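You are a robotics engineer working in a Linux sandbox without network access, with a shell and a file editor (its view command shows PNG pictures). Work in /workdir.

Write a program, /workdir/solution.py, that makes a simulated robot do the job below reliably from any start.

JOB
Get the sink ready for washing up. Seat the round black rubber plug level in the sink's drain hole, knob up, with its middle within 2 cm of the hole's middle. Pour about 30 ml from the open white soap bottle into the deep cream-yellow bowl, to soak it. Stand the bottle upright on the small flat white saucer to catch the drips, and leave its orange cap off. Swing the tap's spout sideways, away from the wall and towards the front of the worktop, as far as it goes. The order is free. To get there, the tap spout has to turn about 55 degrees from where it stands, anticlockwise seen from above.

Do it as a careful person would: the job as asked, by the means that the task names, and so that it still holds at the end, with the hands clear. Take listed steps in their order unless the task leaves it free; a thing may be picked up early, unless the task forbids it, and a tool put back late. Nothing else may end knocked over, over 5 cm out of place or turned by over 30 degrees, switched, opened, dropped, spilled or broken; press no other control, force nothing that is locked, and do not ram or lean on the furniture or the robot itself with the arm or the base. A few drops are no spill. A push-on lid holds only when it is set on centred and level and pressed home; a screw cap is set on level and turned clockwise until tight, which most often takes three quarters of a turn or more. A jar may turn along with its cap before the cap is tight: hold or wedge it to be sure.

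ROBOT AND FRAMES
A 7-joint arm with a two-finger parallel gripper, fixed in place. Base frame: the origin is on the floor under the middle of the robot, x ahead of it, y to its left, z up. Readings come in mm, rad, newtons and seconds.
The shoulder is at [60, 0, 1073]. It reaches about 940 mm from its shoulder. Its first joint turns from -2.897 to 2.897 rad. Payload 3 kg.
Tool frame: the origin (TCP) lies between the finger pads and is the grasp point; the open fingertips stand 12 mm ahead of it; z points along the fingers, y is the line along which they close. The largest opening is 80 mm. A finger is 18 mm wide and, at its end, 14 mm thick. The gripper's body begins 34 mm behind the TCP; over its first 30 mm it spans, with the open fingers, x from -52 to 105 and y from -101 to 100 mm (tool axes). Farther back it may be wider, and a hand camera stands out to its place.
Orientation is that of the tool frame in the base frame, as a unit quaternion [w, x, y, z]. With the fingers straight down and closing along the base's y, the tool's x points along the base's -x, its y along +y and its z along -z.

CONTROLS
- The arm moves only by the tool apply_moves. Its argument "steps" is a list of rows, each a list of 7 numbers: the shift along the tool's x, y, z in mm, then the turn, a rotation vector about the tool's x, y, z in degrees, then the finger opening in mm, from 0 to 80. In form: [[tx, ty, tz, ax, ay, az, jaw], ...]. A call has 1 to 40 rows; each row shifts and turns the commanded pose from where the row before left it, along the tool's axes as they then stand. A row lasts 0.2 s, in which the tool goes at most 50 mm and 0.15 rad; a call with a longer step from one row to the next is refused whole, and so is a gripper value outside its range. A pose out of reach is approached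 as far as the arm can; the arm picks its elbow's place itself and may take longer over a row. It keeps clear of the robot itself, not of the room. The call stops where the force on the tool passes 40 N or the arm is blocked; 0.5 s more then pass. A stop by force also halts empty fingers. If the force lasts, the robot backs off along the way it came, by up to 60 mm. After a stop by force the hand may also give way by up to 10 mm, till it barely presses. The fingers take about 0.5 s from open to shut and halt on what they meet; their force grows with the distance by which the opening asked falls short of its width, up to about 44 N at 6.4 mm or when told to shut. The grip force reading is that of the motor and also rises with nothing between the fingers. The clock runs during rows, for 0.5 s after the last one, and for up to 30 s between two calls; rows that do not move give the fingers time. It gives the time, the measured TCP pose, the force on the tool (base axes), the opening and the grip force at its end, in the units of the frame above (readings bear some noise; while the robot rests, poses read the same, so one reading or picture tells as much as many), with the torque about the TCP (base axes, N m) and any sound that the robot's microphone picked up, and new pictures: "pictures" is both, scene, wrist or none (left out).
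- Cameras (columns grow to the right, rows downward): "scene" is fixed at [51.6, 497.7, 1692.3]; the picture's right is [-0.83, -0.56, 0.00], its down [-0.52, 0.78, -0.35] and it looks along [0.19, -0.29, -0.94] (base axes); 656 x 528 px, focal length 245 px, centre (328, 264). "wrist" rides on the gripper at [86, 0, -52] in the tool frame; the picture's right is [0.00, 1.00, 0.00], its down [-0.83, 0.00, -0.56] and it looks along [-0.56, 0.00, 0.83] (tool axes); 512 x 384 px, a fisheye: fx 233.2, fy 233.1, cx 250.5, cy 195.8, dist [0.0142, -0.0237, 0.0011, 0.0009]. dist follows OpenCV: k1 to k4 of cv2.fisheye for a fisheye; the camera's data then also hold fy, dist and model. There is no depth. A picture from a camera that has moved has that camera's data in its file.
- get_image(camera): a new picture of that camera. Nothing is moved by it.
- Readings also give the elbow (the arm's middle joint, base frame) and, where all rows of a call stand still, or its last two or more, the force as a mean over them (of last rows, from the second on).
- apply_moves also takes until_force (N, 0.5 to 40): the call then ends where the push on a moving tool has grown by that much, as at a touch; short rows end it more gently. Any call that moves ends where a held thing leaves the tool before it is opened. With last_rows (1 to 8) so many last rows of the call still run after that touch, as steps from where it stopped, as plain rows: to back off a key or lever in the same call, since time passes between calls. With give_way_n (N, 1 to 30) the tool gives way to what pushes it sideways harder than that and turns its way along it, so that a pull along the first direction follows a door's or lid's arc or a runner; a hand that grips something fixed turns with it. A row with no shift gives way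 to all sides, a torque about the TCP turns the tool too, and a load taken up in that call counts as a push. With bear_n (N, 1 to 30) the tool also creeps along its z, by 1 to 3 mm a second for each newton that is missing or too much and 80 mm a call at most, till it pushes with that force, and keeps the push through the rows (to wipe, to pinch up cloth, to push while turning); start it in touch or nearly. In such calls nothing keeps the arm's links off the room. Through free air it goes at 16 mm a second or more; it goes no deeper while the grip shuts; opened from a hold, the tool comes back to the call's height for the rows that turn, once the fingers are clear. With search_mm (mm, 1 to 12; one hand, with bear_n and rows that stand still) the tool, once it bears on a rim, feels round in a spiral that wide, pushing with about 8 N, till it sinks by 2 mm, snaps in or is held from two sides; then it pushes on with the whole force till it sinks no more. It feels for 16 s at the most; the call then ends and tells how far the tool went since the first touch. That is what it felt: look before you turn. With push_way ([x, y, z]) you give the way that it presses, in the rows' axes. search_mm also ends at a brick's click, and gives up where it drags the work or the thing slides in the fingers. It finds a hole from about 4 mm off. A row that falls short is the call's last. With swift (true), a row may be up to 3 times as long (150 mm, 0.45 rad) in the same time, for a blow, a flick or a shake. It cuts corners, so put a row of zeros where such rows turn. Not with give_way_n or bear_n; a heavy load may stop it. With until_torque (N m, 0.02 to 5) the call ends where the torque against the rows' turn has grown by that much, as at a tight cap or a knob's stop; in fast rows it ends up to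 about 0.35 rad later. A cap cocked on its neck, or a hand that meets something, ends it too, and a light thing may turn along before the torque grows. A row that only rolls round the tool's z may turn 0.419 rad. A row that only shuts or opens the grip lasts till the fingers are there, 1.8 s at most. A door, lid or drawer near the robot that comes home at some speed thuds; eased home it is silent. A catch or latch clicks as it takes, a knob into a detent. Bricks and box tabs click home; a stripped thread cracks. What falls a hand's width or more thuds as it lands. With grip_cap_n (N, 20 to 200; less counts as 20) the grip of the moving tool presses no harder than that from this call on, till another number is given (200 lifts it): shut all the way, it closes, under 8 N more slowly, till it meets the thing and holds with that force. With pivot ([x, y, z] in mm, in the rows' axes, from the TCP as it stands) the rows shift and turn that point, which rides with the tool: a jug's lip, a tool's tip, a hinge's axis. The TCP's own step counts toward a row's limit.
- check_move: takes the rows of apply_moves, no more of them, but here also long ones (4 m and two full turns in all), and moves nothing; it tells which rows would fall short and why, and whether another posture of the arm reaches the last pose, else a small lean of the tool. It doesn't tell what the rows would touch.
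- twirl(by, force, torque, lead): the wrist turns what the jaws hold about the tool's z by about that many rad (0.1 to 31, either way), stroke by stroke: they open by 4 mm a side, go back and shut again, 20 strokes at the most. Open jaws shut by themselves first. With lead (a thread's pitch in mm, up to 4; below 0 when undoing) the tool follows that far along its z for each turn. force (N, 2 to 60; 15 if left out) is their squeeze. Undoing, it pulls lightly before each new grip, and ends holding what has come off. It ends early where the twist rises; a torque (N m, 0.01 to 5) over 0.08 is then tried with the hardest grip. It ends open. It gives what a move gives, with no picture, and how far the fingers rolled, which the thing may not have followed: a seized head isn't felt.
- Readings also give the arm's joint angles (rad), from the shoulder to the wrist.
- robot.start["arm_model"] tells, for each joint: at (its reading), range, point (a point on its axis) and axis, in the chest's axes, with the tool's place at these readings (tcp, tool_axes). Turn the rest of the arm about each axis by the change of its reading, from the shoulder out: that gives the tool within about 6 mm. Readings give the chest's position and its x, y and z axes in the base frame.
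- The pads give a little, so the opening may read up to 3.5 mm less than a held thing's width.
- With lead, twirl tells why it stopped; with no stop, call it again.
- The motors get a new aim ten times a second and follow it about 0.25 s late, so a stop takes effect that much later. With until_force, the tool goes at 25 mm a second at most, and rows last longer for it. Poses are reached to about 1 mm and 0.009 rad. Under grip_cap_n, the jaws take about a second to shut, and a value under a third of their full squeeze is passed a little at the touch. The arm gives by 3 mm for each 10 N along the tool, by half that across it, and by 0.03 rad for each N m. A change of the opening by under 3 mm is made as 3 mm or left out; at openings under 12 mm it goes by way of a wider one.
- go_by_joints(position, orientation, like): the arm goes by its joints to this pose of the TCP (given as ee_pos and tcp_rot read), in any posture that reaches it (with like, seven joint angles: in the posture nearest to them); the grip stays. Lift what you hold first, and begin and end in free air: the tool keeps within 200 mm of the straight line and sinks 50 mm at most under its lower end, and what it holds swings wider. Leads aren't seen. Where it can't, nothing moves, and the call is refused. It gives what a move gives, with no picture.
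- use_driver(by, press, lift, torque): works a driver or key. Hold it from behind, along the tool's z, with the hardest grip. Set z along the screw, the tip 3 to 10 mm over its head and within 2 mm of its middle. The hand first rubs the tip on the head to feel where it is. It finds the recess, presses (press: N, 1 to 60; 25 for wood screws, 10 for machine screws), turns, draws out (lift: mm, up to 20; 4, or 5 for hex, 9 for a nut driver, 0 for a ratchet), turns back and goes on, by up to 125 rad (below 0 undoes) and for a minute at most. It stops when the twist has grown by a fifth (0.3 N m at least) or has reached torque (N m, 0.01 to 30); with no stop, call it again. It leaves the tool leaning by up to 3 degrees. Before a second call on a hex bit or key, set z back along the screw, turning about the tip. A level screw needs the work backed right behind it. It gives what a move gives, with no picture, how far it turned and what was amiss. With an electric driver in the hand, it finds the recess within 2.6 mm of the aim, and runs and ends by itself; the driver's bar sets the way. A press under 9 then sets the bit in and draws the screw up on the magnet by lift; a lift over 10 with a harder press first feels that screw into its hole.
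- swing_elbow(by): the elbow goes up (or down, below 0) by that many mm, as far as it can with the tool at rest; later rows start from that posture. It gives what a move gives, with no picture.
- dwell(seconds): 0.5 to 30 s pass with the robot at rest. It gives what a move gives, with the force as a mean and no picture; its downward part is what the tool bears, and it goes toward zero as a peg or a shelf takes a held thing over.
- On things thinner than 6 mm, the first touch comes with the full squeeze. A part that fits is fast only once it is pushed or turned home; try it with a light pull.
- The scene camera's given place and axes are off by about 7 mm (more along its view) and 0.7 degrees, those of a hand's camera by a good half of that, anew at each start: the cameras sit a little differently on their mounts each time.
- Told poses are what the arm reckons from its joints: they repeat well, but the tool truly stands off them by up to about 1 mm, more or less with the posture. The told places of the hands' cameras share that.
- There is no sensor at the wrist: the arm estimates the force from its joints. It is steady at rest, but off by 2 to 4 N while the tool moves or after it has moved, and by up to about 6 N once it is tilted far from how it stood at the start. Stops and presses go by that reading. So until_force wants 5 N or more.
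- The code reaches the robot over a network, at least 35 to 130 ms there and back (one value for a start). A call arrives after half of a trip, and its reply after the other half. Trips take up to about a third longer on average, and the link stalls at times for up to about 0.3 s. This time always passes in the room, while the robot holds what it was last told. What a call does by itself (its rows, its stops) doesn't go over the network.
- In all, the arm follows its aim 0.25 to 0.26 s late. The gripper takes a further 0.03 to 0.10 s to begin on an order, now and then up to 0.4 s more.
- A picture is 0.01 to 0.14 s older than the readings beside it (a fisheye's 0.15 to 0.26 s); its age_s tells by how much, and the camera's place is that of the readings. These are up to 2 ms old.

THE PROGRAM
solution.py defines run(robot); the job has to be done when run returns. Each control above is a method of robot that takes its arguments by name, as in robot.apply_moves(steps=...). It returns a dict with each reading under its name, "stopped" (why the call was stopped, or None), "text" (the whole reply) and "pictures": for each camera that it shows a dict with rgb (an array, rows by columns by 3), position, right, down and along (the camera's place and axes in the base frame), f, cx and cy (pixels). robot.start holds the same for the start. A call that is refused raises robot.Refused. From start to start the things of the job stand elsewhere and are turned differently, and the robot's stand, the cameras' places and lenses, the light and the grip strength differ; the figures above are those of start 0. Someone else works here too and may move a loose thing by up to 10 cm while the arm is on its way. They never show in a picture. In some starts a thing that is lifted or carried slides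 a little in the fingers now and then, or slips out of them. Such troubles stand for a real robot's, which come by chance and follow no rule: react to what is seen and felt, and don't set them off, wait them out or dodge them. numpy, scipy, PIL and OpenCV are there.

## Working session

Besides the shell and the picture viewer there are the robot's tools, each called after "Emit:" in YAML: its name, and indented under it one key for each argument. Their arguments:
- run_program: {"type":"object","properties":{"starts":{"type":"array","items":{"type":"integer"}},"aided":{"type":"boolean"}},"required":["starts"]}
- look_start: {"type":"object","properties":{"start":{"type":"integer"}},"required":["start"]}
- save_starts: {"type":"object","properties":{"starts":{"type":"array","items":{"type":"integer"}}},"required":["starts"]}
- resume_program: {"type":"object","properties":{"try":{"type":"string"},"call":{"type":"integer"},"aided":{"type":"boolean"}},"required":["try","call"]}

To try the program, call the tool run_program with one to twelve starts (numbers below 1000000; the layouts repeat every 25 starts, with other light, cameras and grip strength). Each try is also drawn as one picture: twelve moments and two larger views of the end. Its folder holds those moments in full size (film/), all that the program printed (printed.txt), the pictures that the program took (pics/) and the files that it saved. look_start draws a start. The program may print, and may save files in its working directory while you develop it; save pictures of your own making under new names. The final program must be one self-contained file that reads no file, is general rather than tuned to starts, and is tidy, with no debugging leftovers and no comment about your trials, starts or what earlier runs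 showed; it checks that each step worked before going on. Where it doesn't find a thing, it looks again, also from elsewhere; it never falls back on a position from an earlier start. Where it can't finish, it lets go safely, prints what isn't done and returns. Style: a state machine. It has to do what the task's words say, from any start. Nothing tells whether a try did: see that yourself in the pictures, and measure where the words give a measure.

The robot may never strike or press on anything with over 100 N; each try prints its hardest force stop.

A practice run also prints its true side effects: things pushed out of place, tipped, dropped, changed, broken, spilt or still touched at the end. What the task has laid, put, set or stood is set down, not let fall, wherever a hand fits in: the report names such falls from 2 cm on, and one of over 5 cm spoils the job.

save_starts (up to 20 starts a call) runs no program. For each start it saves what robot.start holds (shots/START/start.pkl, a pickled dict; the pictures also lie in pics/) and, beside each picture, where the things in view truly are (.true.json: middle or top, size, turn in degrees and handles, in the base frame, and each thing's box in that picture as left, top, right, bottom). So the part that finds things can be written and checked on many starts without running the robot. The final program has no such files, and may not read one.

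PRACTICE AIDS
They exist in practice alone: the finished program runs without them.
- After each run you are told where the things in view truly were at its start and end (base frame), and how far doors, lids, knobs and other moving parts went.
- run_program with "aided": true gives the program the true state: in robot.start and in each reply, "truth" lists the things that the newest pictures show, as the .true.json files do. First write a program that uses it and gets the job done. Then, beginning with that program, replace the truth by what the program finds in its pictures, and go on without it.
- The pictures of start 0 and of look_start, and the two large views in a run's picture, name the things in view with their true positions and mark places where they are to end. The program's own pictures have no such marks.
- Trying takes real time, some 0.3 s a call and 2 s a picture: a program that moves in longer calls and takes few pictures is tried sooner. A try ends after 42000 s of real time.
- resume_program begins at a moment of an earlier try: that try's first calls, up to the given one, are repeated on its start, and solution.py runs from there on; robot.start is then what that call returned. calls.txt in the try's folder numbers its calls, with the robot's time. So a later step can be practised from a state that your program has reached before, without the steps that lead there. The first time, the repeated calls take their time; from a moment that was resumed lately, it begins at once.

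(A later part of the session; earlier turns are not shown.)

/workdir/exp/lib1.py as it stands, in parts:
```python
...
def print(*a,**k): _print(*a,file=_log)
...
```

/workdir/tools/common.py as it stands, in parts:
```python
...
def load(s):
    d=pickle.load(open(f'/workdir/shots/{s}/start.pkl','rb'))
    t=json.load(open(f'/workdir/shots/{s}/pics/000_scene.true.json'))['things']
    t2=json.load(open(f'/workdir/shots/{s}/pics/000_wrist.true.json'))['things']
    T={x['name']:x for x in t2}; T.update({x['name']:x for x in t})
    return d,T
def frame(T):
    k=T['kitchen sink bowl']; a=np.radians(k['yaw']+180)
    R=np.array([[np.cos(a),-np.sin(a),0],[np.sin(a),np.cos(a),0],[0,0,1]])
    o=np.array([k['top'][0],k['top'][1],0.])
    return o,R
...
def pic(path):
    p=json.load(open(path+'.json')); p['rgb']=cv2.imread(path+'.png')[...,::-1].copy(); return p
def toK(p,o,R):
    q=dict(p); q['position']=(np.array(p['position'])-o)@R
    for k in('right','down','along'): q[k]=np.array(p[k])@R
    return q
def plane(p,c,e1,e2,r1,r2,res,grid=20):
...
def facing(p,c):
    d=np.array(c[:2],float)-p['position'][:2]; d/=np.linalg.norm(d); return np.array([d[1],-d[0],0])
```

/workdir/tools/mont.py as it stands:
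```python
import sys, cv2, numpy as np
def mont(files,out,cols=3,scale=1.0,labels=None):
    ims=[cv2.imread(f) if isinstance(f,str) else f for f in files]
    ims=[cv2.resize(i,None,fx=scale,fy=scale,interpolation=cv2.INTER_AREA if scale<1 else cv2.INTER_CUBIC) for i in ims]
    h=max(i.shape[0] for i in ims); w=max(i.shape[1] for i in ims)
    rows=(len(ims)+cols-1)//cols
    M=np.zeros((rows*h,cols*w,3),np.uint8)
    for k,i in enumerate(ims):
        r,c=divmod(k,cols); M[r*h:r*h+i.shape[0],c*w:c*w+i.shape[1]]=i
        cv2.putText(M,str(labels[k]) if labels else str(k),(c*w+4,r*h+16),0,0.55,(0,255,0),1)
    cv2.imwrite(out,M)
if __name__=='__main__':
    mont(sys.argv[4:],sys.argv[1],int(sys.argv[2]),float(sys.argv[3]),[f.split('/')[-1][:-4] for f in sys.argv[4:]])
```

View /workdir/view/a.png

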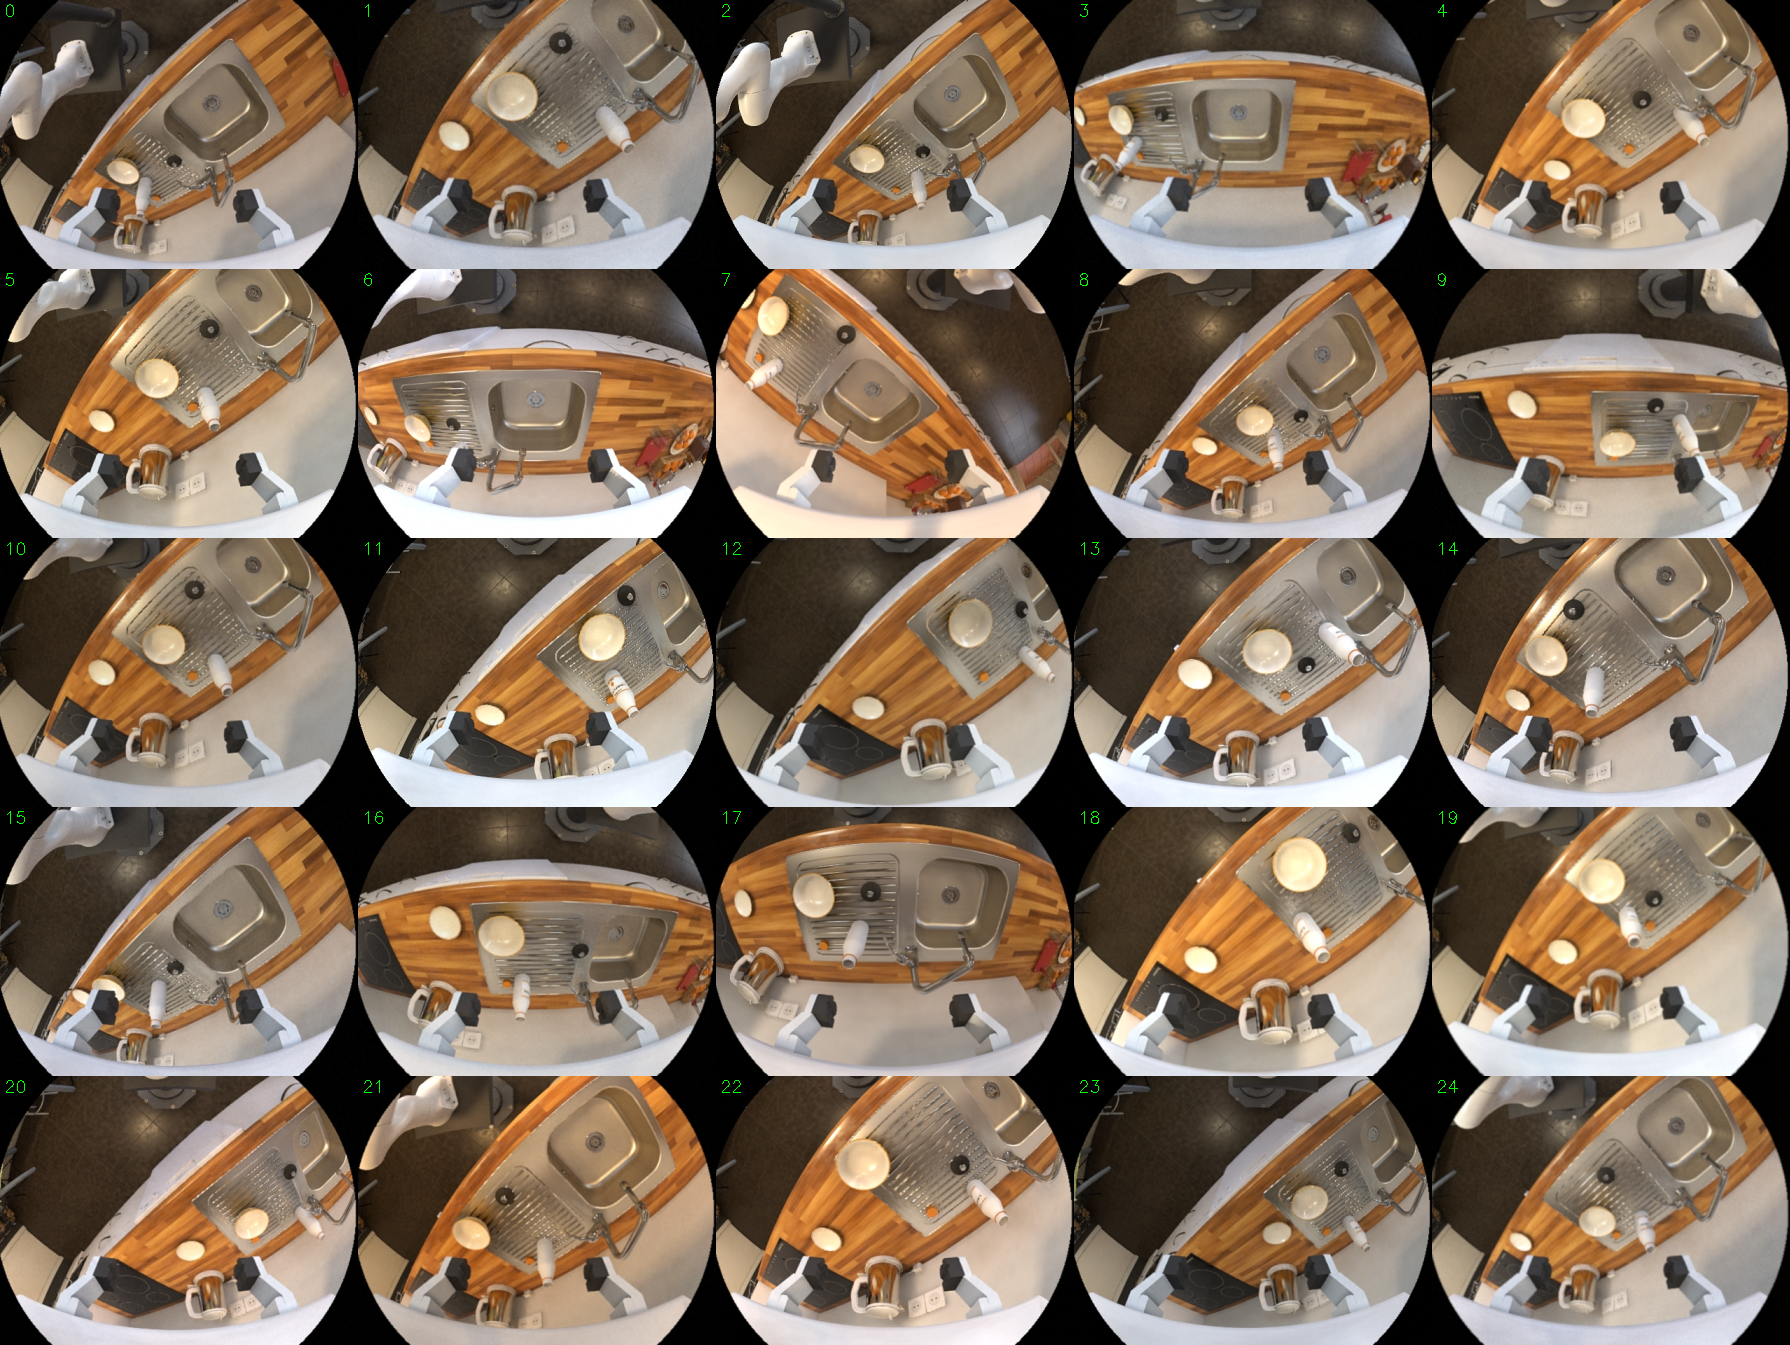

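```bash
cd /workdir; cat > tools/v3.py <<'E'
import pickle,sys,cv2,numpy as np
sys.path.insert(0,'tools'); from mont import mont
P=pickle.load(open('runs/007_start2/pics.pkl','rb'))
print([(i,p['tag'],p['bottle']['tilt']) for i,p in enumerate(P)])
sel=[int(a) for a in sys.argv[1:]]
mont([P[i]['rgb'][...,::-1].copy() for i in sel],'view/a.png',4,0.9,[f"{i} {P[i]['tag']} {P[i]['bottle']['tilt']}" for i in sel])
E
python3 tools/v3.py 0 1 2 3 4 6 7 11 100 120 150 155
```

```text
[(0, 'th0.0', 0), (1, 'th25.0', 24), (2, 'th45.0', 37), (3, 'th60.0', 60), (4, 'th75.0', 75), (5, 'v0', 65), (6, 'v0', 49), (7, 'v0', 40), (8, 'v0', 39), (9, 'th20.0', 20), (10, 'th0.0', 0), (11, 'up0', 1), (12, 'th0.0', 0), (13, 'up0', 0), (14, 'up0', 0), (15, 'th25.0', 24), (16, 'th50.0', 50), (17, 'th70.0', 69), (18, 'th78.0', 77), (19, 'th80.5', 80), (20, 'th81.5', 80), (21, 'th82.5', 82), (22, 'hold82.5', 82), (23, 'hold82.5', 82), (24, 'hold82.5', 82), (25, 'hold82.5', 82), (26, 'hold82.5', 82), (27, 'hold82.5', 82), (28, 'hold82.5', 82), (29, 'hold82.5', 82), (30, 'th76.0', 75), (31, 'v1', 64), (32, 'v1', 49), (33, 'v1', 39), (34, 'v1', 38), (35, 'th20.0', 19), (36, 'th0.0', 1), (37, 'up1', 1), (38, 'th0.0', 1), (39, 'up1', 1), (40, 'up1', 1), (41, 'th25.0', 24), (42, 'th50.0', 49), (43, 'th70.0', 69), (44, 'th78.0', 77), (45, 'th81.5', 80), (46, 'th82.5', 81), (47, 'th83.5', 82), (48, 'hold83.5', 82), (49, 'hold83.5', 82), (50, 'hold83.5', 82), (51, 'hold83.5', 82), (52, 'hold83.5', 82), (53, 'hold83.5', 82), (54, 'hold83.5', 82), (55, 'hold83.5', 82), (56, 'th76.0', 75), (57, 'v2', 64), (58, 'v2', 49), (59, 'v2', 39), (60, 'v2', 38), (61, 'th20.0', 19), (62, 'th0.0', 2), (63, 'up2', 1), (64, 'th0.0', 2), (65, 'up2', 2), (66, 'up2', 2), (67, 'th25.0', 23), (68, 'th50.0', 49), (69, 'th70.0',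 64), (70, 'th78.0', 72), (71, 'th82.5', 77), (72, 'th83.5', 77), (73, 'th84.5', 79), (74, 'hold84.5', 79), (75, 'hold84.5', 79), (76, 'hold84.5', 79), (77, 'hold84.5', 79), (78, 'hold84.5', 79), (79, 'hold84.5', 79), (80, 'hold84.5', 79), (81, 'hold84.5', 79), (82, 'th76.0', 71), (83, 'v3', 59), (84, 'v3', 44), (85, 'v3', 34), (86, 'v3', 34), (87, 'th20.0', 14), (88, 'th0.0', 6), (89, 'up3', 6), (90, 'th0.0', 6), (91, 'up3', 6), (92, 'up3', 6), (93, 'th25.0', 19), (94, 'th50.0', 44), (95, 'th70.0', 64), (96, 'th78.0', 72), (97, 'th83.5', 78), (98, 'th84.5', 78), (99, 'th85.5', 80), (100, 'hold85.5', 80), (101, 'hold85.5', 80), (102, 'hold85.5', 80), (103, 'hold85.5', 80), (104, 'hold85.5', 80), (105, 'hold85.5', 80), (106, 'hold85.5', 80), (107, 'hold85.5', 80), (108, 'th76.0', 70), (109, 'v4', 59), (110, 'v4', 44), (111, 'v4', 34), (112, 'v4', 34), (113, 'th20.0', 14), (114, 'th0.0', 6), (115, 'up4', 6), (116, 'th0.0', 6), (117, 'up4', 6), (118, 'up4', 6), (119, 'th25.0', 19), (120, 'th50.0', 44), (121, 'th70.0', 64), (122, 'th78.0', 72), (123, 'th85.0', 79), (124, 'th86.0', 80), (125, 'th87.0', 81), (126, 'hold87.0', 81), (127, 'hold87.0', 81), (128, 'hold87.0', 81), (129, 'hold87.0', 81), (130, 'hold87.0', 81), (131, 'hold87.0', 81), (132, 'hold87.0', 81), (133, 'hold87.0', 81), (134, 'th76.0', 70), (135, 'v5', 59), (136, 'v5', 44), (137, 'v5', 34), (138, 'v5', 34), (139, 'th20.0', 14), (140, 'th0.0', 6), (141, 'up5', 6), (142, 'th0.0', 6), (143, 'up5', 6), (144, 'up5', 6), (145, 'th25.0', 19), (146, 'th50.0', 44), (147, 'th70.0', 64), (148, 'th78.0', 72), (149, 'th86.5', 81), (150, 'th87.5', 81), (151, 'th88.5', 83), (152, 'hold88.5', 83), (153, 'hold88.5', 83), (154, 'hold88.5', 83), (155, 'hold88.5', 83), (156, 'hold88.5', 83), (157, 'hold88.5', 83), (158, 'hold88.5',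 83), (159, 'hold88.5', 83), (160, 'th76.0', 70), (161, 'v6', 59), (162, 'v6', 44), (163, 'v6', 34), (164, 'v6', 34), (165, 'th20.0', 14), (166, 'th0.0', 6), (167, 'up6', 6), (168, 'th0.0', 6), (169, 'up6', 6), (170, 'up6', 6), (171, 'th25.0', 19), (172, 'th50.0', 44), (173, 'th70.0', 64), (174, 'th78.0', 72)]
```

View /workdir/view/a.png

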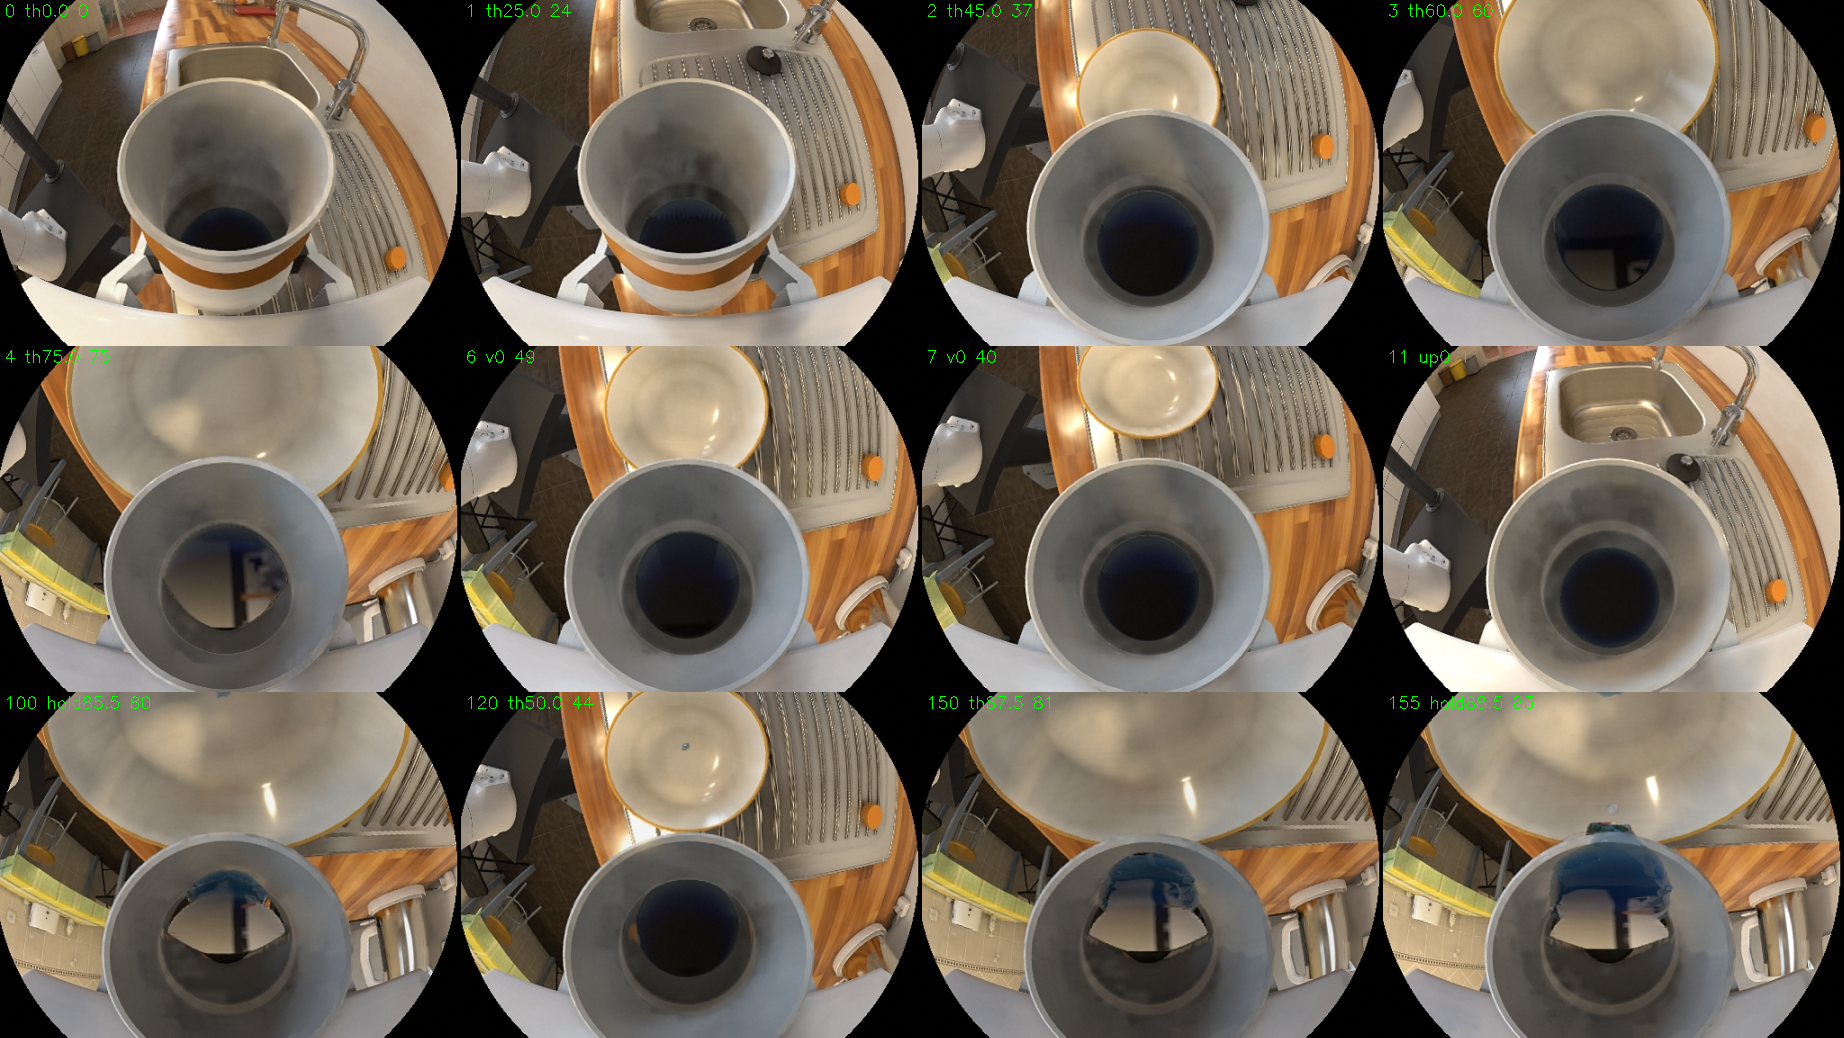

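```bash
cd /workdir; ls runs/003_start1/pics | grep wrist.png | tr '\n' ' '; cat runs/006_start2/calls.txt | head -12 | cut -c1-200; python3 tools/mont.py view/a.png 4 0.9 $(ls runs/003_start1/pics/*wrist.png | tail -16)
```

```text
000_wrist.png 001_wrist.png 002_wrist.png 003_wrist.png 004_wrist.png 005_wrist.png 006_wrist.png 007_wrist.png 008_wrist.png 009_wrist.png 010_wrist.png 011_wrist.png 012_wrist.png 013_wrist.png 014_wrist.png 015_wrist.png 016_wrist.png 017_wrist.png 1 2.3 s apply_moves
2 5.0 s go_by_joints
3 7.0 s apply_moves
4 7.7 s apply_moves
5 9.7 s apply_moves
6 11.2 s apply_moves
7 13.2 s apply_moves
8 16.3 s apply_moves
9 18.9 s dwell
10 18.9 s get_image
11 20.8 s apply_moves
12 23.4 s dwell
```

View /workdir/view/a.png

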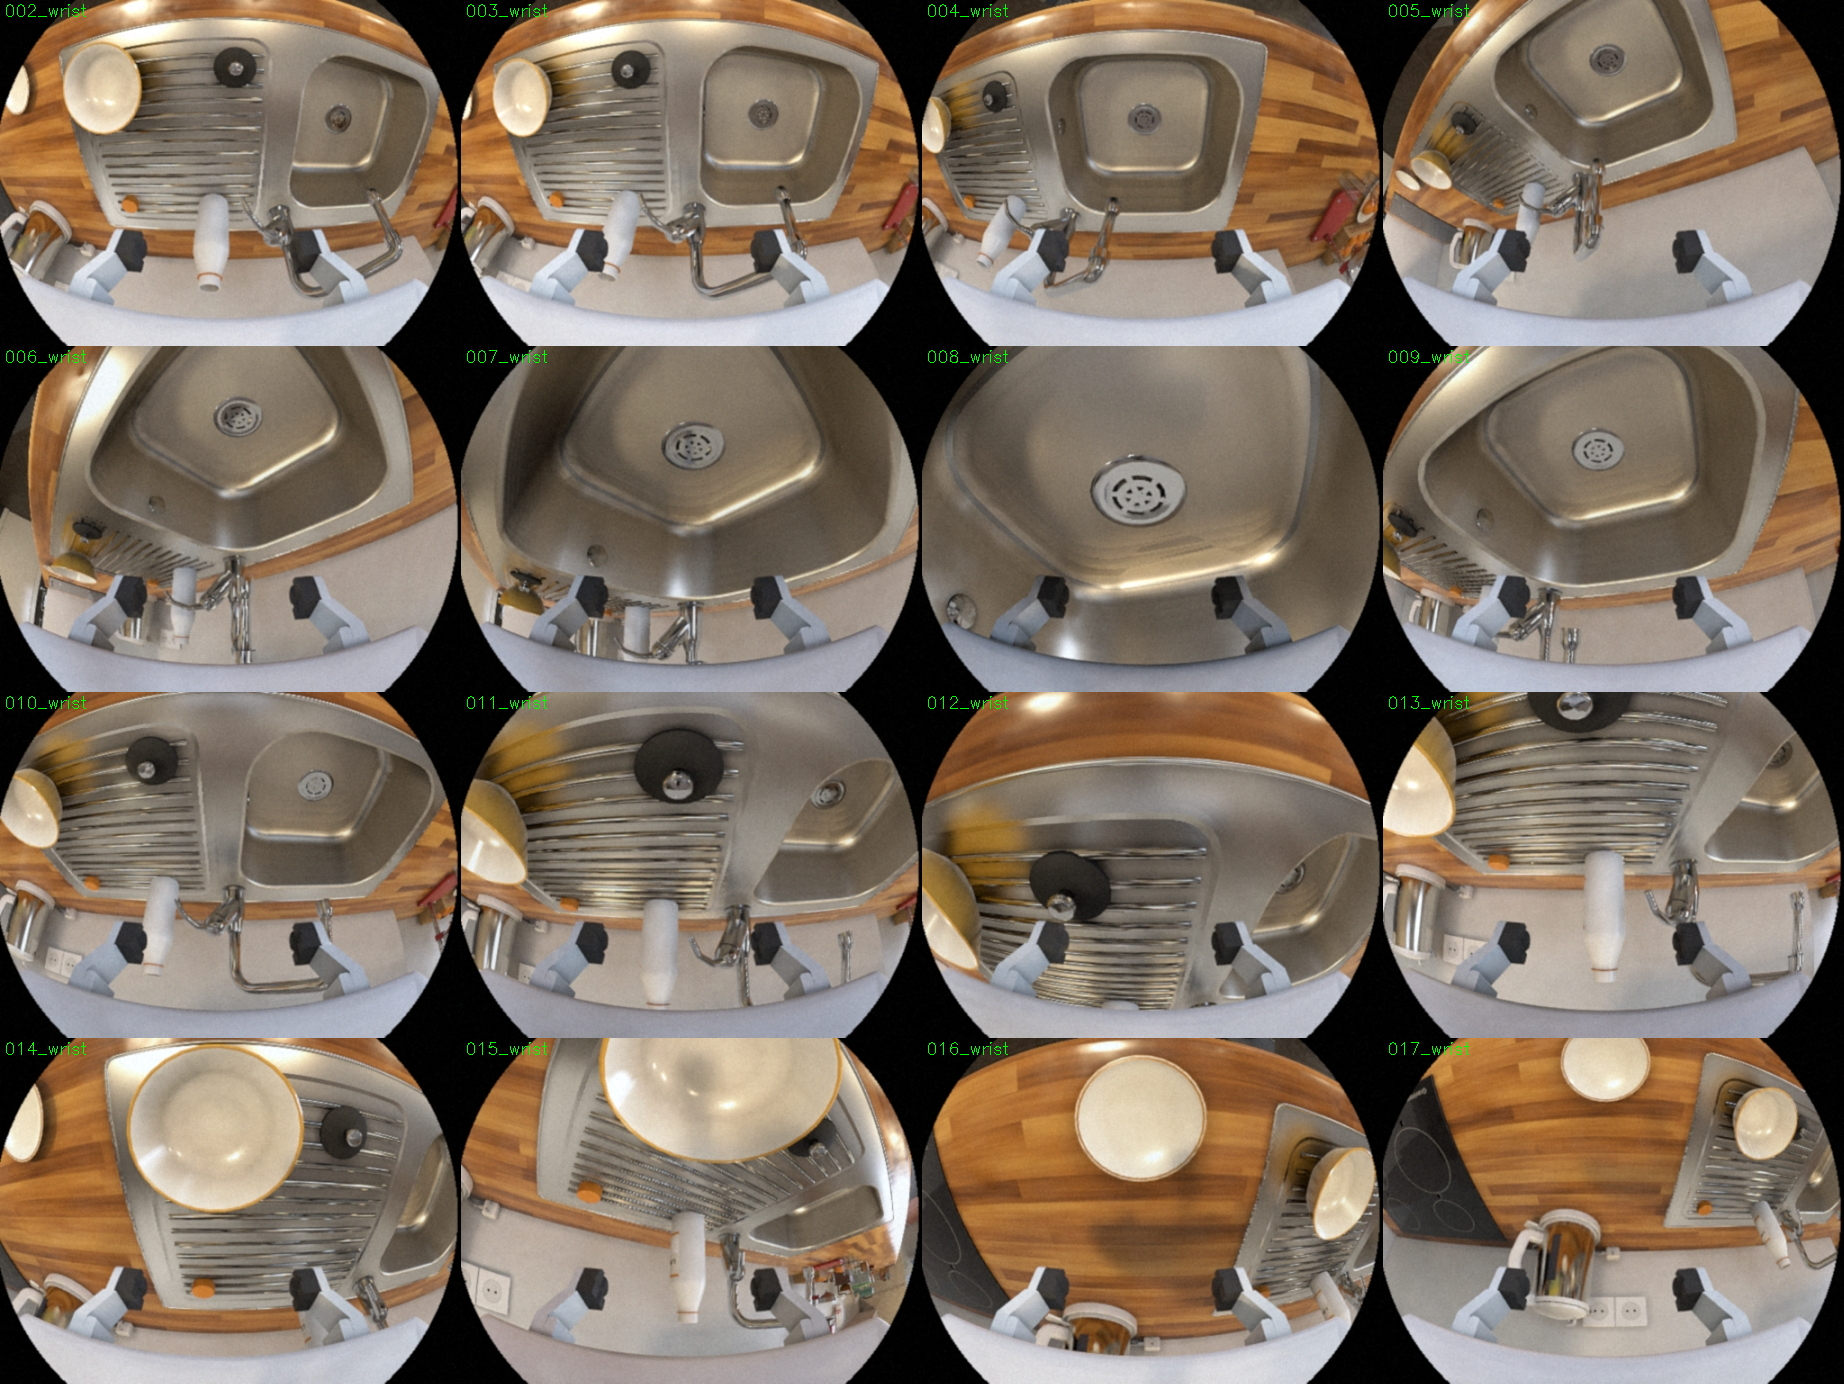

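```bash
cd /workdir; cat > tools/v4.py <<'E'
import pickle,sys,cv2,numpy as np
sys.path.insert(0,'tools'); from mont import mont
from common import *
d,T=load(1); o,K=frame(T)
P={i:toK(pic(f'runs/003_start1/pics/{i:03d}_wrist'),o,K) for i in range(18)}
ims=[];lab=[]
for i in (7,8,9):
    ims.append(plane(P[i],(0,0,748),(0,-1,0),(1,0,0),(-55,55),(-55,55),0.25,10)); lab.append(f'{i} drain z748')
for i in (11,):
    c=np.array([-122,-280,900.]); ims.append(plane(P[i],c+[0,0,10],(0,-1,0),(1,0,0),(-55,55),(-55,55),0.25,10)); lab.append('11 plug z910')
for i,c in ((6,(-122,-280)),(7,(-122,-280)),(11,(-122,-280)),(12,(-84,-317))):
    c=np.array([*c,900.]); ims.append(plane(P[i],c,facing(P[i],c),(0,0,1),(-55,55),(-45,65),0.25,10)); lab.append(f'{i} side'); print(P[i]['position'])
mont(ims,'view/a.png',4,1,lab)
E
python3 tools/v4.py
```

```text
[-151.39156185  112.07642482 1060.3       ]
[-131.80470401  112.28855685  960.7       ]
[-201.59614332 -279.09504653 1030.6       ]
[-208.52578977 -279.23646789 1012.4       ]
```

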